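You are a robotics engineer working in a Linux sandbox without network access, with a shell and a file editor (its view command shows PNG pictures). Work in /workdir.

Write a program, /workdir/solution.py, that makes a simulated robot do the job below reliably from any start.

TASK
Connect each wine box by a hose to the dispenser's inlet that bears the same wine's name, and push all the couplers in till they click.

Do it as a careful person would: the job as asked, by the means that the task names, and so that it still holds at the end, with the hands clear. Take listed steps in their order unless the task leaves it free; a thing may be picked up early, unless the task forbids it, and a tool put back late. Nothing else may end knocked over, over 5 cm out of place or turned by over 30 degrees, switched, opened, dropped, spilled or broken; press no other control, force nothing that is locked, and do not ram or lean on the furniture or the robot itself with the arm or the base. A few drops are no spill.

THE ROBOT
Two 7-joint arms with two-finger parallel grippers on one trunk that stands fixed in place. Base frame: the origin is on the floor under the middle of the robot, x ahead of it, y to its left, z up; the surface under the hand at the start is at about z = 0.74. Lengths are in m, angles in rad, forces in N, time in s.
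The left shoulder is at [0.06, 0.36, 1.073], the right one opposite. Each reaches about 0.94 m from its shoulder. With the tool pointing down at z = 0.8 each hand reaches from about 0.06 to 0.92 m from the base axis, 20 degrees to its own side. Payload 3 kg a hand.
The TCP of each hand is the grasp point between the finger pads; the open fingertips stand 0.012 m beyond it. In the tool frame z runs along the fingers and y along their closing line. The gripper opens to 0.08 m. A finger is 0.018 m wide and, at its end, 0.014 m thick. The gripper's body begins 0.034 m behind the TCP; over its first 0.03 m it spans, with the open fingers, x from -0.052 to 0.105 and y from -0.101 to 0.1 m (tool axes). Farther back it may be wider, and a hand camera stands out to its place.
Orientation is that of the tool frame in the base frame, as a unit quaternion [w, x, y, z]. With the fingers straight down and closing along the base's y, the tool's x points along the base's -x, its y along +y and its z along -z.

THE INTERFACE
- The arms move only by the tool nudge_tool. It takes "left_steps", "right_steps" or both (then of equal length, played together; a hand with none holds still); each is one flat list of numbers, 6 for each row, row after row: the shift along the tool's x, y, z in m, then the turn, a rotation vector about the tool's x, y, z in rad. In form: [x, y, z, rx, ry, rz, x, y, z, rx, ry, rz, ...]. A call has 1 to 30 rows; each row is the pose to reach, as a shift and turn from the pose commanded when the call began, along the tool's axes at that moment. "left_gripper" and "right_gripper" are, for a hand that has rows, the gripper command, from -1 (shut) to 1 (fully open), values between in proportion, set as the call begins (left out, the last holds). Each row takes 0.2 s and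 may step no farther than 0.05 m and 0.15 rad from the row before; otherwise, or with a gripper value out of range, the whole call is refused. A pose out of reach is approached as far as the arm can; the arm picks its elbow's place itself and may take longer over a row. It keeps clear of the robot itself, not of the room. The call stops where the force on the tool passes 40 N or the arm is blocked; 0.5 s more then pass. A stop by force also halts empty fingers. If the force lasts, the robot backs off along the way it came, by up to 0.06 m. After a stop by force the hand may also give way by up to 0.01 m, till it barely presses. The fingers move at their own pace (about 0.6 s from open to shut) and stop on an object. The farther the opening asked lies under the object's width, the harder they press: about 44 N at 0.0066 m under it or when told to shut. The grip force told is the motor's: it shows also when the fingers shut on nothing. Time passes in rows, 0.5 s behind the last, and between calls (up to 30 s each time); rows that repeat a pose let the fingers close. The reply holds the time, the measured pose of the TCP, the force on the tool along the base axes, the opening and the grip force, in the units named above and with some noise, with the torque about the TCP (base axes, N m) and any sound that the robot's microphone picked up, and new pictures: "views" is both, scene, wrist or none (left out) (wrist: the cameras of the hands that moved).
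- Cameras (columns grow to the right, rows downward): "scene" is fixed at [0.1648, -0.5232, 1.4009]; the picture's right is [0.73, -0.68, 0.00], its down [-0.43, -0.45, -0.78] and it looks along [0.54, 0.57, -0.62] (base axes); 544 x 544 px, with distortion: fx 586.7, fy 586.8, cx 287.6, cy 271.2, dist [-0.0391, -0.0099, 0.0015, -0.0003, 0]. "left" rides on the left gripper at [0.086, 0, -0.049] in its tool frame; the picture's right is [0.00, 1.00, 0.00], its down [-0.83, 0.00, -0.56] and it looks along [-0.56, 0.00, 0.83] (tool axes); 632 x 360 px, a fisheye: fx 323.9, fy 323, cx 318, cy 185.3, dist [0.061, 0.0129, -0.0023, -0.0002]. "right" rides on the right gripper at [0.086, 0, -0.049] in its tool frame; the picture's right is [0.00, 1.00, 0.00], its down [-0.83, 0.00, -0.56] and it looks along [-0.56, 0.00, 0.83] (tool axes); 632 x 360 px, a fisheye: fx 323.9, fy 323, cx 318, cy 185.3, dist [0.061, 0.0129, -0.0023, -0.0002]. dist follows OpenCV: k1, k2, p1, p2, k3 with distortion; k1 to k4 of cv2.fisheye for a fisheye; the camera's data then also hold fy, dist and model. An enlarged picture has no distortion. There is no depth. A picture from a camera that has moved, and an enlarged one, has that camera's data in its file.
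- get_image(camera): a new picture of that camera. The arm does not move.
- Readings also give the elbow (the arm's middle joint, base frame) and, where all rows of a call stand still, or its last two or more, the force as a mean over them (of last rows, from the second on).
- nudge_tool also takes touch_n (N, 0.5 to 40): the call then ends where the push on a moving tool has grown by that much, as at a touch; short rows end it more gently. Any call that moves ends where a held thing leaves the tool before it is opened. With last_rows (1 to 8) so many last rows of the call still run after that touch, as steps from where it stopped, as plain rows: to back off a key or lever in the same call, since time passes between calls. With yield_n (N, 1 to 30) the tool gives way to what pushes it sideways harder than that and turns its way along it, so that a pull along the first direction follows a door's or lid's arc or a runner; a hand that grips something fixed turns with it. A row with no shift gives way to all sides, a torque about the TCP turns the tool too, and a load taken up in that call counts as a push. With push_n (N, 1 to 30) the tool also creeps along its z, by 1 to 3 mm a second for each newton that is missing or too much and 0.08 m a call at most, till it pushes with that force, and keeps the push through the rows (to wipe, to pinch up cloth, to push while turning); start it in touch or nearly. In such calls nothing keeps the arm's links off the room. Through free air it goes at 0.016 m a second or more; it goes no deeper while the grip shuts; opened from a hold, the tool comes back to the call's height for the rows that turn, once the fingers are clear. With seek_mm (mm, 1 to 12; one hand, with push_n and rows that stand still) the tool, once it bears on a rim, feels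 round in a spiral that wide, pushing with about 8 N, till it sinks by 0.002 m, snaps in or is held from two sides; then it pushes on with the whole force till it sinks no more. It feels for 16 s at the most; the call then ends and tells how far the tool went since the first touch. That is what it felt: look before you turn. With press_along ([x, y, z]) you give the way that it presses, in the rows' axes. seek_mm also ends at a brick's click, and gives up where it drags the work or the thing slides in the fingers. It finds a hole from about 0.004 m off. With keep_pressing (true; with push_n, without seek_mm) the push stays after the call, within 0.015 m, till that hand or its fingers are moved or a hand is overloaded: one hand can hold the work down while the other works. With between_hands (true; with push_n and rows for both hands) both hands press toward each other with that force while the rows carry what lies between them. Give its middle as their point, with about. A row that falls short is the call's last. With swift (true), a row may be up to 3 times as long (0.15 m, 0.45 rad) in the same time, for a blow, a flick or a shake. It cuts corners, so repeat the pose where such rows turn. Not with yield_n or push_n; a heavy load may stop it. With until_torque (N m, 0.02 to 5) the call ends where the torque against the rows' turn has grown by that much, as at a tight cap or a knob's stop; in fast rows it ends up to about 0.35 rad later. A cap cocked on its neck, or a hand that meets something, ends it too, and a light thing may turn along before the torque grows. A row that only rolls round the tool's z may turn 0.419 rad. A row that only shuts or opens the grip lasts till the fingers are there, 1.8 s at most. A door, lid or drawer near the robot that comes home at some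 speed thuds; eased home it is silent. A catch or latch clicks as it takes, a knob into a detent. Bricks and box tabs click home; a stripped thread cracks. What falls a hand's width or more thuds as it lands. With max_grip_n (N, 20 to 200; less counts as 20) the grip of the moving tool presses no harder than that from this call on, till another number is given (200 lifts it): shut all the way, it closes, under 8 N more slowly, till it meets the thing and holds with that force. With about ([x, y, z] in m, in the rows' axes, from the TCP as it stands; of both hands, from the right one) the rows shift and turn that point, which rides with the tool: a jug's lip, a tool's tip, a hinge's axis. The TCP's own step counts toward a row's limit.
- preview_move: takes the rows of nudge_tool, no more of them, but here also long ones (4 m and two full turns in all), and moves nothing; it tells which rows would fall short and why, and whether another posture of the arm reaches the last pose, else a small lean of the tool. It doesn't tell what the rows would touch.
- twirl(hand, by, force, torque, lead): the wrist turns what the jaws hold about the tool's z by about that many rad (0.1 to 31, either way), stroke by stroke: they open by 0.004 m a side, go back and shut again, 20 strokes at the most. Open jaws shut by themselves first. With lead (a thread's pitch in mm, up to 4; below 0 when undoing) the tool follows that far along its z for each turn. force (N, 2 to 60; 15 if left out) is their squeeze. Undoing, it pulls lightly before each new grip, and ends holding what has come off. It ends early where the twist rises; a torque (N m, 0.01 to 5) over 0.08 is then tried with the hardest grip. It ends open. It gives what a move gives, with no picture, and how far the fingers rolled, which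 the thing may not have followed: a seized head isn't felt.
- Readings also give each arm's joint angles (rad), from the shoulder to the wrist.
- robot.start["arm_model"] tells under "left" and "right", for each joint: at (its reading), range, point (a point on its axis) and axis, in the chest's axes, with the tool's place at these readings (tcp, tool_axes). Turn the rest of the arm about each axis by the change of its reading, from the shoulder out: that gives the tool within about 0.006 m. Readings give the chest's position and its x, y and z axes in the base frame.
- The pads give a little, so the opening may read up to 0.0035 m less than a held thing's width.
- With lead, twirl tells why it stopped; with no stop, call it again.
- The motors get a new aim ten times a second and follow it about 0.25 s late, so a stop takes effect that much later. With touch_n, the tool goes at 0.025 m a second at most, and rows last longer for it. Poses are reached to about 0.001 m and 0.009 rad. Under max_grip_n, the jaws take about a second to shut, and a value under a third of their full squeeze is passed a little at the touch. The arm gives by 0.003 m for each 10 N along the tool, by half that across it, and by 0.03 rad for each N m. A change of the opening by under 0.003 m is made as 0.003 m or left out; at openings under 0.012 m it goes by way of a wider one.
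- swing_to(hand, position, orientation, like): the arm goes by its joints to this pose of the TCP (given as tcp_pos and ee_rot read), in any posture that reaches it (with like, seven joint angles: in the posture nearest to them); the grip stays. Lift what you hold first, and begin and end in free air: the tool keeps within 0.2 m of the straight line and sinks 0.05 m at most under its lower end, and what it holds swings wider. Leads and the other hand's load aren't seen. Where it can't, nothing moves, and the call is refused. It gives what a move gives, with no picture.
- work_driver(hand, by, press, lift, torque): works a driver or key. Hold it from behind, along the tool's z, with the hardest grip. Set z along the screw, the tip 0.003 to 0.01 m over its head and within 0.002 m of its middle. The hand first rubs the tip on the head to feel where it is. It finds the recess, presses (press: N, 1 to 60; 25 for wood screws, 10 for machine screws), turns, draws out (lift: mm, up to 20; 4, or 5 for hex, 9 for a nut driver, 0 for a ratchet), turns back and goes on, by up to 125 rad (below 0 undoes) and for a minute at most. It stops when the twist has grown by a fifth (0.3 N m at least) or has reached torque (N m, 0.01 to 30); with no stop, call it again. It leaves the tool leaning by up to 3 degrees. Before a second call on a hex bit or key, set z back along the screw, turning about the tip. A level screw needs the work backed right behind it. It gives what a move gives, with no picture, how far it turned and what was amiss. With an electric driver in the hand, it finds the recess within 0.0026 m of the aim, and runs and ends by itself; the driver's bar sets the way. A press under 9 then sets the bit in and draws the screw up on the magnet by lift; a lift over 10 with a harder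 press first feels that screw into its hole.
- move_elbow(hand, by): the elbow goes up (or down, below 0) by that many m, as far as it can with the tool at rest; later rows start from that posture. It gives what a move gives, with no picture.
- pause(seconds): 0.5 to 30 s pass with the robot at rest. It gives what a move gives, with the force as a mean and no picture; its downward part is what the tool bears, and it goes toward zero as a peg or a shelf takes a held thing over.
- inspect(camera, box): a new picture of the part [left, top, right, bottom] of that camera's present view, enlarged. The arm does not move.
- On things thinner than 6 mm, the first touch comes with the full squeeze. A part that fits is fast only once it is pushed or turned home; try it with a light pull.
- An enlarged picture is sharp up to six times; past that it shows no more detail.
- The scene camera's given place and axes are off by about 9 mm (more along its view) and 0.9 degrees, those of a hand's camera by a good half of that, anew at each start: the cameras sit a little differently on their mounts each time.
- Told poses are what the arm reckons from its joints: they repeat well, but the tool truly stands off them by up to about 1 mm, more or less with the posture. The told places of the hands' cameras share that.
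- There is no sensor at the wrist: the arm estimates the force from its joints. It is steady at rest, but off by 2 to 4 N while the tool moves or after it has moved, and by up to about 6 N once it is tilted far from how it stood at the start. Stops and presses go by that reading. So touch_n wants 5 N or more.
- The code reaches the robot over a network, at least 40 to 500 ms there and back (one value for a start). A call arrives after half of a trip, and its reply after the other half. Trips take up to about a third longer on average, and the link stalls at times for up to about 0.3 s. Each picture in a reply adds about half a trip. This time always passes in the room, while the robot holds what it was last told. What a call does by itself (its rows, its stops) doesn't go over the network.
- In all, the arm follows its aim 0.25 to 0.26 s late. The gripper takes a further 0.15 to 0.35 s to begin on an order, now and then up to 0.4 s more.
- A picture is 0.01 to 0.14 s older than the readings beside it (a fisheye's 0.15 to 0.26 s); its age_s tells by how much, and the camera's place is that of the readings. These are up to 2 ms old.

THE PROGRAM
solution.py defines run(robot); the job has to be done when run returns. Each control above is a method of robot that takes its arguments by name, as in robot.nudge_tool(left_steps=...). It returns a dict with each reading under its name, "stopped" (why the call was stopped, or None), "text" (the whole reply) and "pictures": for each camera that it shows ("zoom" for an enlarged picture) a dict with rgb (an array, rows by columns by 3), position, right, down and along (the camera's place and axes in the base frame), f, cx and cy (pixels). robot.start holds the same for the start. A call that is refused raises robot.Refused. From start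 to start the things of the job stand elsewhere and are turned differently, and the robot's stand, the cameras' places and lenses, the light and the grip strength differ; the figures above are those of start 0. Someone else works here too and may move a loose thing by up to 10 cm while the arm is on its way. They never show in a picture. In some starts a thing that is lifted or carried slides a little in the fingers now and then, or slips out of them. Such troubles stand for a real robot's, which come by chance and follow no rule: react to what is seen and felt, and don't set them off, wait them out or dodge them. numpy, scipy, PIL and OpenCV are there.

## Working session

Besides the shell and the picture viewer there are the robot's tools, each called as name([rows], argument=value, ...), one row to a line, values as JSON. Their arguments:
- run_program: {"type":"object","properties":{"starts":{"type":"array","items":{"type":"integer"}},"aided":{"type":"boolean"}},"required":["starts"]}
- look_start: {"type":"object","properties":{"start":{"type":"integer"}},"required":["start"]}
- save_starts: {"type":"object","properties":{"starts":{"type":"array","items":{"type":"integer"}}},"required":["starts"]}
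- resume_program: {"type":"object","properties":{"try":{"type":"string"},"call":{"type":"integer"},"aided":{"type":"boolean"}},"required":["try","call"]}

Start 0 reads:
clock: 0.0
left_tcp_pos: [0.5267, 0.2572, 1.0959]
left_ee_rot: [0.0, 0.0, 1.0, 0.0]
left_ft_force: [0.0, 0.0, 0.0]
left_wrist_torque: [0.0, 0.0, 0.0]
left_finger_gap: 0.0801
left_grasp_force: 0.2
left_joint angles: [0.119, -0.229, 0.093, 2.258, 0.023, 1.11, 0.199]
left_elbow: [0.0668, 0.3512, 1.3989]
right_tcp_pos: [0.5156, -0.2266, 1.1013]
right_ee_rot: [0.0, 0.0, 1.0, 0.0]
right_ft_force: [0.0, 0.0, 0.0]
right_wrist_torque: [0.0, 0.0, 0.0]
right_finger_gap: 0.0801
right_grasp_force: 0.1
right_joint angles: [0.129, -0.244, 0.145, 2.258, 0.038, 1.126, 0.253]
right_elbow: [0.061, -0.348, 1.3991]
chest position: [-0.0001, 0.0, 1.073]
chest axes: [[1.0, 0.0, 0.0], [0.0, 1.0, 0.0], [0.0, 0.0, 1.0]]
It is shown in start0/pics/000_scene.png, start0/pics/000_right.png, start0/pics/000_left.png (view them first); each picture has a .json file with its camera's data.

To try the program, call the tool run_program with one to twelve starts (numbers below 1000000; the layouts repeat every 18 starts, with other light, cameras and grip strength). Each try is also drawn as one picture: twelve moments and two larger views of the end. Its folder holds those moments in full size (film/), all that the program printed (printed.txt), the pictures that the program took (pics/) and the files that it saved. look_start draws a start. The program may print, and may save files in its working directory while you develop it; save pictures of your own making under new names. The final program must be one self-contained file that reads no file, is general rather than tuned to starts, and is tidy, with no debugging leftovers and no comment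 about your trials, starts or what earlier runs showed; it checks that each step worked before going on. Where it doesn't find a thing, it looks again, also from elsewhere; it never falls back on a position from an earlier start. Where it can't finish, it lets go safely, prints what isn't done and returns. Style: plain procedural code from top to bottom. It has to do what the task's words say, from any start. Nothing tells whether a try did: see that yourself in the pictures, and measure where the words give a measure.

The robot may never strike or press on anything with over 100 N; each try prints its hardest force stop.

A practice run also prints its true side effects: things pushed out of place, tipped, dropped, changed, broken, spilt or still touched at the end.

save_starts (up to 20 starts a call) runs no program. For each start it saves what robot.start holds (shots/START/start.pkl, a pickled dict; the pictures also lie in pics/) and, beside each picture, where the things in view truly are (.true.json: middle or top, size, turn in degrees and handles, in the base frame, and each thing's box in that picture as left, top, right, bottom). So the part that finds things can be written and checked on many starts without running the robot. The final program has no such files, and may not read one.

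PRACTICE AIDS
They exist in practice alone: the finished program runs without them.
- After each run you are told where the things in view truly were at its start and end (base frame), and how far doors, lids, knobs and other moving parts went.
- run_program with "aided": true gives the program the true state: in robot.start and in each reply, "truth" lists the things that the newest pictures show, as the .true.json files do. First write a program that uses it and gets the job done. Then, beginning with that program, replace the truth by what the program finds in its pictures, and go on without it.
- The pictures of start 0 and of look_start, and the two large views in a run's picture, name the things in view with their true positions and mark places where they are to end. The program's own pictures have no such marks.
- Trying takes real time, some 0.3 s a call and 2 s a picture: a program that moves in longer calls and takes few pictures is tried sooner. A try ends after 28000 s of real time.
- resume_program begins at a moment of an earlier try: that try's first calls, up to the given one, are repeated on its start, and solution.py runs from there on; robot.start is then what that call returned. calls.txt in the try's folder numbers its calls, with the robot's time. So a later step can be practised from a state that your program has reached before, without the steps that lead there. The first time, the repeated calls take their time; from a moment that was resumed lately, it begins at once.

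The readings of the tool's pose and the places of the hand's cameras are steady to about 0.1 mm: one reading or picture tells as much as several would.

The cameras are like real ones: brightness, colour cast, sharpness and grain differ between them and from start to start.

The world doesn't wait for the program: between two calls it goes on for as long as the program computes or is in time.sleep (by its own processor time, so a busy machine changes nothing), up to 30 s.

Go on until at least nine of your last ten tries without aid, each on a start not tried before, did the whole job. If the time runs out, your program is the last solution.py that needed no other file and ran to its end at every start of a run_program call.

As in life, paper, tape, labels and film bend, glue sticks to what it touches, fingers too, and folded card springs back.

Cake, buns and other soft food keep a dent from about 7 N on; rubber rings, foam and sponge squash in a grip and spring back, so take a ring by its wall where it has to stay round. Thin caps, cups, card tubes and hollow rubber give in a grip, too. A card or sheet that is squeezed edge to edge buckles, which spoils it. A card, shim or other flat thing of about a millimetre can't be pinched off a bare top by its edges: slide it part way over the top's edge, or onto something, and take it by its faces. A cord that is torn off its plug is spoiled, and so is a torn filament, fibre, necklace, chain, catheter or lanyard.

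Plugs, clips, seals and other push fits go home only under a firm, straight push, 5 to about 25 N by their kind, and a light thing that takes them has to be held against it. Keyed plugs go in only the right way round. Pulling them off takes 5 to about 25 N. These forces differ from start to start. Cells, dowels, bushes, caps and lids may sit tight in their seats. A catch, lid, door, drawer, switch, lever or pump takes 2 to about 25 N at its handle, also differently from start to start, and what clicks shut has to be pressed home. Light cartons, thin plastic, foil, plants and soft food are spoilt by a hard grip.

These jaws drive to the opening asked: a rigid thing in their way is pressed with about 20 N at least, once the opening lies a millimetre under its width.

```bash
cd /workdir; ls -laR . | head -50; cat start0/pics/*.json; nproc; free -g; python3 -c "import cv2, scipy, numpy; print(cv2.__version__, scipy.__version__, numpy.__version__)"; pip list 2>/dev/null
```

```text
.:
total 16
drwxr-xr-x  4 agent agent 4096 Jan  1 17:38 .
drwxr-xr-x 22 root  root  4096 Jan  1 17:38 ..
drwxr-xr-x  2 agent agent 4096 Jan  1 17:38 pics
drwxr-xr-x  3 agent agent 4096 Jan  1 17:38 start0

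./pics:
total 8
drwxr-xr-x 2 agent agent 4096 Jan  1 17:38 .
drwxr-xr-x 4 agent agent 4096 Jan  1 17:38 ..

./start0:
total 12
drwxr-xr-x 3 agent agent 4096 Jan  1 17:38 .
drwxr-xr-x 4 agent agent 4096 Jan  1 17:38 ..
drwxr-xr-x 2 agent agent 4096 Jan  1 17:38 pics

./start0/pics:
total 1024
drwxr-xr-x 2 agent agent   4096 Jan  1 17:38 .
drwxr-xr-x 3 agent agent   4096 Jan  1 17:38 ..
-rw-r--r-- 1 agent agent    272 Jan  1  1970 000_left.json
-rw-r--r-- 1 agent agent 285851 Jan  1  1970 000_left.png
-rw-r--r-- 1 agent agent    269 Jan  1  1970 000_right.json
-rw-r--r-- 1 agent agent 277231 Jan  1  1970 000_right.png
-rw-r--r-- 1 agent agent    279 Jan  1  1970 000_scene.json
-rw-r--r-- 1 agent agent 461810 Jan  1  1970 000_scene.png
{"position": [0.4405, 0.2575, 1.1443], "right": [-0.0004, 1.0, 0.0006], "down": [0.8263, -0.0001, 0.5634], "along": [0.5634, 0.0006, -0.8263], "f": 323.9, "cx": 318.0, "cy": 185.3, "fy": 323.0, "dist": [0.061, 0.0129, -0.0023, -0.0002], "model": "fisheye", "age_s": 0.251}{"position": [0.4294, -0.2271, 1.1504], "right": [-0.0008, 1.0, 0.0], "down": [0.8268, 0.0006, 0.5625], "along": [0.5625, 0.0005, -0.8268], "f": 323.9, "cx": 318.0, "cy": 185.3, "fy": 323.0, "dist": [0.061, 0.0129, -0.0023, -0.0002], "model": "fisheye", "age_s": 0.169}{"position": [0.1648, -0.5232, 1.4009], "right": [0.7288, -0.6847, 0.0], "down": [-0.4262, -0.4537, -0.7826], "along": [0.5358, 0.5704, -0.6225], "f": 586.7, "cx": 287.6, "cy": 271.2, "fy": 586.8, "dist": [-0.0391, -0.0099, 0.0015, -0.0003, 0], "model": "radial", "age_s": 0.103}2
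               total        used        free      shared  buff/cache   available
Mem:               3           0           3           0           0           3
Swap:              0           0           0
4.12.0 1.16.1 2.3.5
```

View /workdir/start0/pics/000_scene.png

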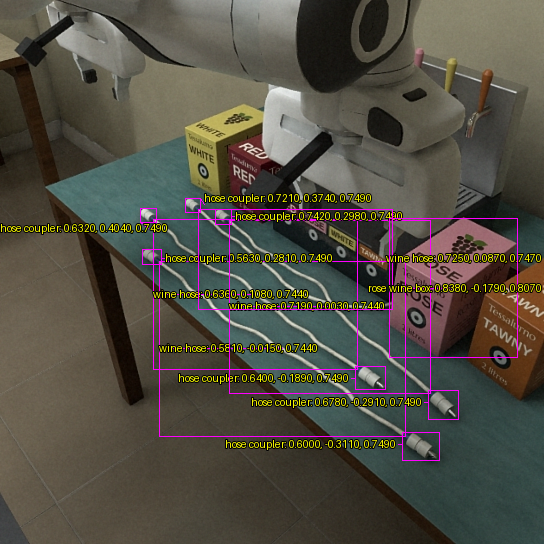

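View /workdir/start0/pics/000_right.png

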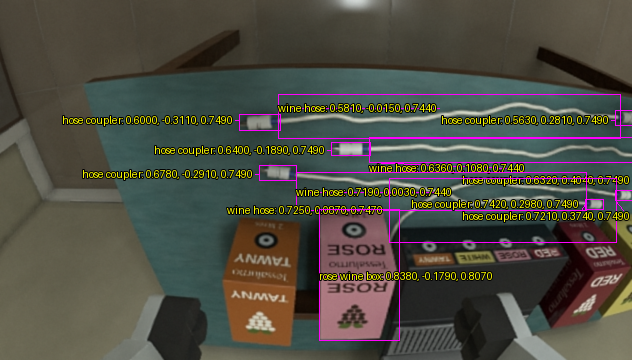

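View /workdir/start0/pics/000_left.png

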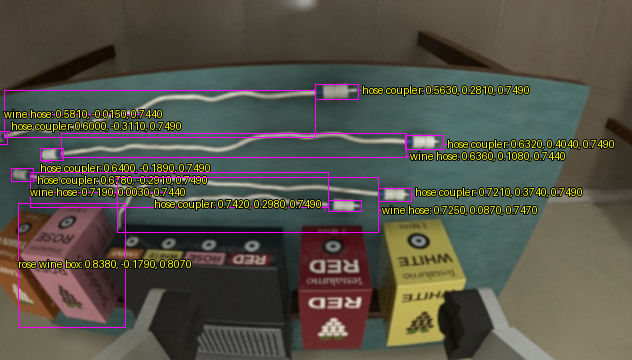

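save_starts(starts=[0,1,2,3,4,5,6,7,8,9,10,11,12,13,14,15,16,17])

```text
shots/0: start.pkl, pics/000_scene.true.json, pics/000_right.true.json, pics/000_left.true.json
shots/1: start.pkl, pics/000_scene.true.json, pics/000_right.true.json, pics/000_left.true.json
shots/2: start.pkl, pics/000_scene.true.json, pics/000_right.true.json, pics/000_left.true.json
shots/3: start.pkl, pics/000_scene.true.json, pics/000_right.true.json, pics/000_left.true.json
shots/4: start.pkl, pics/000_scene.true.json, pics/000_right.true.json, pics/000_left.true.json
shots/5: start.pkl, pics/000_scene.true.json, pics/000_right.true.json, pics/000_left.true.json
shots/6: start.pkl, pics/000_scene.true.json, pics/000_right.true.json, pics/000_left.true.json
shots/7: start.pkl, pics/000_scene.true.json, pics/000_right.true.json, pics/000_left.true.json
shots/8: start.pkl, pics/000_scene.true.json, pics/000_right.true.json, pics/000_left.true.json
shots/9: start.pkl, pics/000_scene.true.json, pics/000_right.true.json, pics/000_left.true.json
shots/10: start.pkl, pics/000_scene.true.json, pics/000_right.true.json, pics/000_left.true.json
shots/11: start.pkl, pics/000_scene.true.json, pics/000_right.true.json, pics/000_left.true.json
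shots/12: start.pkl, pics/000_scene.true.json, pics/000_right.true.json, pics/000_left.true.json
shots/13: start.pkl, pics/000_scene.true.json, pics/000_right.true.json, pics/000_left.true.json
shots/14: start.pkl, pics/000_scene.true.json, pics/000_right.true.json, pics/000_left.true.json
shots/15: start.pkl, pics/000_scene.true.json, pics/000_right.true.json, pics/000_left.true.json
shots/16: start.pkl, pics/000_scene.true.json, pics/000_right.true.json, pics/000_left.true.json
shots/17: start.pkl, pics/000_scene.true.json, pics/000_right.true.json, pics/000_left.true.json
```

```bash
cd /workdir; ls shots/0 shots/0/pics; python3 -c "
import pickle,json
s=pickle.load(open('shots/0/start.pkl','rb'))
for k,v in s.items():
    if k=='pictures':
        for c,p in v.items():
            print(c,{a:(b if a!='rgb' else b.shape) for a,b in p.items()})
    else: print(k,repr(v))
"; for c in scene right left; do echo; cat shots/0/pics/000_$c.true.json; done
```

```text
shots/0:
pics
start.pkl

shots/0/pics:
000_left.json
000_left.png
000_left.true.json
000_right.json
000_right.png
000_right.true.json
000_scene.json
000_scene.png
000_scene.true.json
stopped None
text 'clock: 0.0\nleft_tcp_pos: [0.5267, 0.2572, 1.0959]\nleft_ee_rot: [0.0, 0.0, 1.0, 0.0]\nleft_ft_force: [0.0, 0.0, 0.0]\nleft_wrist_torque: [0.0, 0.0, 0.0]\nleft_finger_gap: 0.0801\nleft_grasp_force: 0.2\nleft_joint angles: [0.119, -0.229, 0.093, 2.258, 0.023, 1.11, 0.199]\nleft_elbow: [0.0668, 0.3512, 1.3989]\nright_tcp_pos: [0.5156, -0.2266, 1.1013]\nright_ee_rot: [0.0, 0.0, 1.0, 0.0]\nright_ft_force: [0.0, 0.0, 0.0]\nright_wrist_torque: [0.0, 0.0, 0.0]\nright_finger_gap: 0.0801\nright_grasp_force: 0.1\nright_joint angles: [0.129, -0.244, 0.145, 2.258, 0.038, 1.126, 0.253]\nright_elbow: [0.061, -0.348, 1.3991]\nchest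 position: [-0.0001, 0.0, 1.073]\nchest axes: [[1.0, 0.0, 0.0], [0.0, 1.0, 0.0], [0.0, 0.0, 1.0]]'
clock 0.0
left_tcp_pos [0.5267, 0.2572, 1.0959]
left_ee_rot [0.0, 0.0, 1.0, 0.0]
left_ft_force [0.0, 0.0, 0.0]
left_wrist_torque [0.0, 0.0, 0.0]
left_finger_gap 0.0801
left_grasp_force 0.2
left_joint angles [0.119, -0.229, 0.093, 2.258, 0.023, 1.11, 0.199]
left_elbow [0.0668, 0.3512, 1.3989]
right_tcp_pos [0.5156, -0.2266, 1.1013]
right_ee_rot [0.0, 0.0, 1.0, 0.0]
right_ft_force [0.0, 0.0, 0.0]
right_wrist_torque [0.0, 0.0, 0.0]
right_finger_gap 0.0801
right_grasp_force 0.1
right_joint angles [0.129, -0.244, 0.145, 2.258, 0.038, 1.126, 0.253]
right_elbow [0.061, -0.348, 1.3991]
chest position [-0.0001, 0.0, 1.073]
chest axes [[1.0, 0.0, 0.0], [0.0, 1.0, 0.0], [0.0, 0.0, 1.0]]
scene {'position': array([ 0.1648, -0.5232,  1.4009]), 'right': array([ 0.7288, -0.6847,  0.    ]), 'down': array([-0.4262, -0.4537, -0.7826]), 'along': array([ 0.5358,  0.5704, -0.6225]), 'f': 586.7, 'cx': 287.6, 'cy': 271.2, 'fy': 586.8, 'dist': array([-0.0391, -0.0099,  0.0015, -0.0003,  0.    ]), 'model': 'radial', 'age_s': 0.103, 'rgb': (544, 544, 3)}
right {'position': array([ 0.4294, -0.2271,  1.1504]), 'right': array([-8.e-04,  1.e+00,  0.e+00]), 'down': array([8.268e-01, 6.000e-04, 5.625e-01]), 'along': array([ 5.625e-01,  5.000e-04, -8.268e-01]), 'f': 323.9, 'cx': 318.0, 'cy': 185.3, 'fy': 323.0, 'dist': array([ 0.061 ,  0.0129, -0.0023, -0.0002]), 'model': 'fisheye', 'age_s': 0.169, 'rgb': (360, 632, 3)}
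left {'position': array([0.4405, 0.2575, 1.1443]), 'right': array([-4.e-04,  1.e+00,  6.e-04]), 'down': array([ 8.263e-01, -1.000e-04,  5.634e-01]), 'along': array([ 5.634e-01,  6.000e-04, -8.263e-01]), 'f': 323.9, 'cx': 318.0, 'cy': 185.3, 'fy': 323.0, 'dist': array([ 0.061 ,  0.0129, -0.0023, -0.0002]), 'model': 'fisheye', 'age_s': 0.251, 'rgb': (360, 632, 3)}
arm_model {'left': {'at': [0.11816, -0.22881, 0.09303, 2.25898, 0.02321, 1.1102, 0.19827], 'range': [[-2.86234, 2.86234], [-1.72788, 1.72788], [-2.86234, 2.86234], [0.10472, 3.03687], [-2.86234, 2.86234], [-0.57596, 3.12414], [-3.64774, 2.07694]], 'point': [[0.06, 0.36, 0.0], [0.06, 0.36, 0.0], [-0.0112, 0.3684, 0.3078], [0.0674, 0.3514, 0.3264], [0.4402, 0.2745, 0.2297], [0.4402, 0.2745, 0.2297], [0.5265, 0.2571, 0.1228]], 'axis': [[0.0, 0.0, -1.0], [0.1179, 0.993, 0.0], [0.2252, -0.0267, -0.9739], [0.2073, 0.9781, 0.0211], [-0.8784, 0.1766, 0.4442], [0.1972, 0.9804, 0.0003], [-0.0004, -0.0002, 1.0]], 'slides': [False, False, False, False, False, False, False], 'tcp': [0.5266, 0.2572, 0.0228], 'tool_axes': [[-1.0, 0.0002, -0.0004], [0.0002, 1.0, 0.0002], [0.0004, 0.0002, -1.0]]}, 'right': {'at': [0.12968, -0.24365, 0.14521, 2.25793, 0.03892, 1.12574, 0.25377], 'range': [[-2.86234, 2.86234], [-1.72788, 1.72788], [-2.86234, 2.86234], [0.10472, 3.03687], [-2.86234, 2.86234], [-0.57596, 3.12414], [-3.64774, 2.07694]], 'point': [[0.06, -0.36, 0.0], [0.06, -0.36, 0.0], [-0.0156, -0.3699, 0.3067], [0.0614, -0.3478, 0.3264], [0.4304, -0.2487, 0.2352], [0.4304, -0.2487, 0.2352], [0.5155, -0.2266, 0.1282]], 'axis': [[0.0, 0.0, 1.0], [-0.1293, 0.9916, 0.0], [-0.2392, -0.0312, 0.9705], [-0.2671, 0.963, -0.0349], [0.8734, 0.2266, -0.431], [-0.2511, 0.968, 0.0002], [-0.0006, 0.0, -1.0]], 'slides': [False, False, False, False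, False, False, False], 'tcp': [0.5155, -0.2266, 0.0282], 'tool_axes': [[-1.0, -0.0001, 0.0006], [-0.0001, 1.0, 0.0], [-0.0006, 0.0, -1.0]]}}

{"time_s": 0.0, "things": [{"name": "wine hose", "centre": [0.581, -0.015, 0.744], "corners": [[0.599, -0.287, 0.749], [0.599, -0.287, 0.749], [0.564, 0.256, 0.749], [0.564, 0.256, 0.749]], "top_z": 0.749, "box": [159, 261, 405, 436]}, {"name": "hose coupler", "centre": [0.563, 0.281, 0.749], "size": [0.018, 0.018, 0.053], "yaw": 4.0, "tilt": 90, "foot_top_z": [0.738, 0.76], "box": [142, 249, 161, 264]}, {"name": "hose coupler", "centre": [0.6, -0.311, 0.749], "size": [0.018, 0.018, 0.053], "yaw": 4.0, "tilt": 90, "foot_top_z": [0.738, 0.76], "box": [402, 432, 439, 460]}, {"name": "wine hose", "centre": [0.636, 0.108, 0.744], "corners": [[0.64, -0.165, 0.749], [0.64, -0.165, 0.749], [0.632, 0.379, 0.749], [0.632, 0.379, 0.749]], "top_z": 0.749, "box": [153, 219, 357, 369]}, {"name": "hose coupler", "centre": [0.632, 0.404, 0.749], "size": [0.018, 0.018, 0.053], "yaw": 1.0, "tilt": 90, "foot_top_z": [0.738, 0.76], "box": [140, 208, 156, 222]}, {"name": "hose coupler", "centre": [0.64, -0.189, 0.749], "size": [0.018, 0.018, 0.053], "yaw": 1.0, "tilt": 90, "foot_top_z": [0.738, 0.76], "box": [355, 366, 385, 389]}, {"name": "wine hose", "centre": [0.719, 0.003, 0.744], "corners": [[0.683, -0.266, 0.749], [0.741, 0.273, 0.749], [0.741, 0.273, 0.749], [0.683, -0.266, 0.749]], "top_z": 0.749, "box": [229, 220, 430, 393]}, {"name": "hose coupler", "centre": [0.742, 0.298, 0.749], "size": [0.018, 0.018, 0.053], "yaw": -4.0, "tilt": 90, "foot_top_z": [0.738, 0.76], "box": [215, 209, 231, 224]}, {"name": "hose coupler", "centre": [0.678, -0.291, 0.749], "size": [0.018, 0.018, 0.053], "yaw": -10.0, "tilt": 90, "foot_top_z": [0.738, 0.76], "box":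 [428, 390, 458, 419]}, {"name": "wine hose", "centre": [0.725, 0.087, 0.747], "corners": [[0.765, -0.092, 0.745], [0.84, -0.114, 0.749], [0.72, 0.349, 0.749], [0.72, 0.349, 0.749]], "top_z": 0.752, "box": [198, 209, 392, 309]}, {"name": "hose coupler", "centre": [0.721, 0.374, 0.749], "size": [0.018, 0.018, 0.053], "yaw": 177.0, "tilt": 90, "foot_top_z": [0.738, 0.76], "box": [185, 198, 200, 212]}, {"name": "rose wine box", "centre": [0.838, -0.179, 0.807], "size": [0.1, 0.17, 0.135], "yaw": -90.0, "tilt": 0, "foot_top_z": [0.74, 0.875], "box": [389, 218, 517, 357]}]}
{"time_s": 0.0, "things": [{"name": "wine hose", "centre": [0.581, -0.015, 0.744], "corners": [[0.599, -0.287, 0.749], [0.599, -0.287, 0.749], [0.564, 0.256, 0.749], [0.564, 0.256, 0.749]], "top_z": 0.749, "box": [278, 94, 620, 138]}, {"name": "hose coupler", "centre": [0.563, 0.281, 0.749], "size": [0.018, 0.018, 0.053], "yaw": 4.0, "tilt": 90, "foot_top_z": [0.738, 0.76], "box": [615, 110, 639, 125]}, {"name": "hose coupler", "centre": [0.6, -0.311, 0.749], "size": [0.018, 0.018, 0.053], "yaw": 4.0, "tilt": 90, "foot_top_z": [0.738, 0.76], "box": [239, 114, 280, 130]}, {"name": "wine hose", "centre": [0.636, 0.108, 0.744], "corners": [[0.64, -0.165, 0.749], [0.64, -0.165, 0.749], [0.632, 0.379, 0.749], [0.632, 0.379, 0.749]], "top_z": 0.749, "box": [369, 137, 646, 162]}, {"name": "hose coupler", "centre": [0.632, 0.404, 0.749], "size": [0.018, 0.018, 0.053], "yaw": 1.0, "tilt": 90, "foot_top_z": [0.738, 0.76], "box": [643, 151, 661, 162]}, {"name": "hose coupler", "centre": [0.64, -0.189, 0.749], "size": [0.018, 0.018, 0.053], "yaw": 1.0, "tilt": 90, "foot_top_z": [0.738, 0.76], "box": [331, 142, 370, 155]}, {"name": "wine hose", "centre": [0.719, 0.003, 0.744], "corners": [[0.683, -0.266, 0.749], [0.741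, 0.273, 0.749], [0.741, 0.273, 0.749], [0.683, -0.266, 0.749]], "top_z": 0.749, "box": [296, 172, 586, 210]}, {"name": "hose coupler", "centre": [0.742, 0.298, 0.749], "size": [0.018, 0.018, 0.053], "yaw": -4.0, "tilt": 90, "foot_top_z": [0.738, 0.76], "box": [585, 199, 603, 209]}, {"name": "hose coupler", "centre": [0.678, -0.291, 0.749], "size": [0.018, 0.018, 0.053], "yaw": -10.0, "tilt": 90, "foot_top_z": [0.738, 0.76], "box": [259, 165, 296, 180]}, {"name": "wine hose", "centre": [0.725, 0.087, 0.747], "corners": [[0.765, -0.092, 0.745], [0.84, -0.114, 0.749], [0.72, 0.349, 0.749], [0.72, 0.349, 0.749]], "top_z": 0.752, "box": [389, 178, 616, 242]}, {"name": "hose coupler", "centre": [0.721, 0.374, 0.749], "size": [0.018, 0.018, 0.053], "yaw": 177.0, "tilt": 90, "foot_top_z": [0.738, 0.76], "box": [615, 190, 632, 200]}, {"name": "rose wine box", "centre": [0.838, -0.179, 0.807], "size": [0.1, 0.17, 0.135], "yaw": -90.0, "tilt": 0, "foot_top_z": [0.74, 0.875], "box": [319, 209, 399, 340]}]}
{"time_s": 0.0, "things": [{"name": "wine hose", "centre": [0.581, -0.015, 0.744], "corners": [[0.599, -0.287, 0.749], [0.599, -0.287, 0.749], [0.564, 0.256, 0.749], [0.564, 0.256, 0.749]], "top_z": 0.749, "box": [4, 90, 315, 137]}, {"name": "hose coupler", "centre": [0.563, 0.281, 0.749], "size": [0.018, 0.018, 0.053], "yaw": 4.0, "tilt": 90, "foot_top_z": [0.738, 0.76], "box": [315, 84, 358, 99]}, {"name": "hose coupler", "centre": [0.6, -0.311, 0.749], "size": [0.018, 0.018, 0.053], "yaw": 4.0, "tilt": 90, "foot_top_z": [0.738, 0.76], "box": [-12, 131, 7, 144]}, {"name": "wine hose", "centre": [0.636, 0.108, 0.744], "corners": [[0.64, -0.165, 0.749], [0.64, -0.165, 0.749], [0.632, 0.379, 0.749], [0.632, 0.379, 0.749]], "top_z": 0.749, "box": [61, 133, 406, 157]}, {"name": "hose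 coupler", "centre": [0.632, 0.404, 0.749], "size": [0.018, 0.018, 0.053], "yaw": 1.0, "tilt": 90, "foot_top_z": [0.738, 0.76], "box": [405, 135, 443, 149]}, {"name": "hose coupler", "centre": [0.64, -0.189, 0.749], "size": [0.018, 0.018, 0.053], "yaw": 1.0, "tilt": 90, "foot_top_z": [0.738, 0.76], "box": [40, 148, 63, 160]}, {"name": "wine hose", "centre": [0.719, 0.003, 0.744], "corners": [[0.683, -0.266, 0.749], [0.741, 0.273, 0.749], [0.741, 0.273, 0.749], [0.683, -0.266, 0.749]], "top_z": 0.749, "box": [30, 172, 328, 207]}, {"name": "hose coupler", "centre": [0.742, 0.298, 0.749], "size": [0.018, 0.018, 0.053], "yaw": -4.0, "tilt": 90, "foot_top_z": [0.738, 0.76], "box": [328, 200, 361, 211]}, {"name": "hose coupler", "centre": [0.678, -0.291, 0.749], "size": [0.018, 0.018, 0.053], "yaw": -10.0, "tilt": 90, "foot_top_z": [0.738, 0.76], "box": [11, 168, 33, 181]}, {"name": "wine hose", "centre": [0.725, 0.087, 0.747], "corners": [[0.765, -0.092, 0.745], [0.84, -0.114, 0.749], [0.72, 0.349, 0.749], [0.72, 0.349, 0.749]], "top_z": 0.752, "box": [117, 177, 378, 232]}, {"name": "hose coupler", "centre": [0.721, 0.374, 0.749], "size": [0.018, 0.018, 0.053], "yaw": 177.0, "tilt": 90, "foot_top_z": [0.738, 0.76], "box": [378, 188, 411, 201]}, {"name": "rose wine box", "centre": [0.838, -0.179, 0.807], "size": [0.1, 0.17, 0.135], "yaw": -90.0, "tilt": 0, "foot_top_z": [0.74, 0.875], "box": [18, 203, 125, 327]}]}
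```

```bash
cd /workdir; mkdir -p v; python3 -c "
from PIL import Image
for k in range(2):
    M=Image.new('RGB',(544*3,544*3))
    for i in range(9):
        im=Image.open(f'shots/{k*9+i}/pics/000_scene.png')
        M.paste(im,((i%3)*544,(i//3)*544))
    M.save(f'v/scene{k}.png')
"
```

```text
(no output)
```

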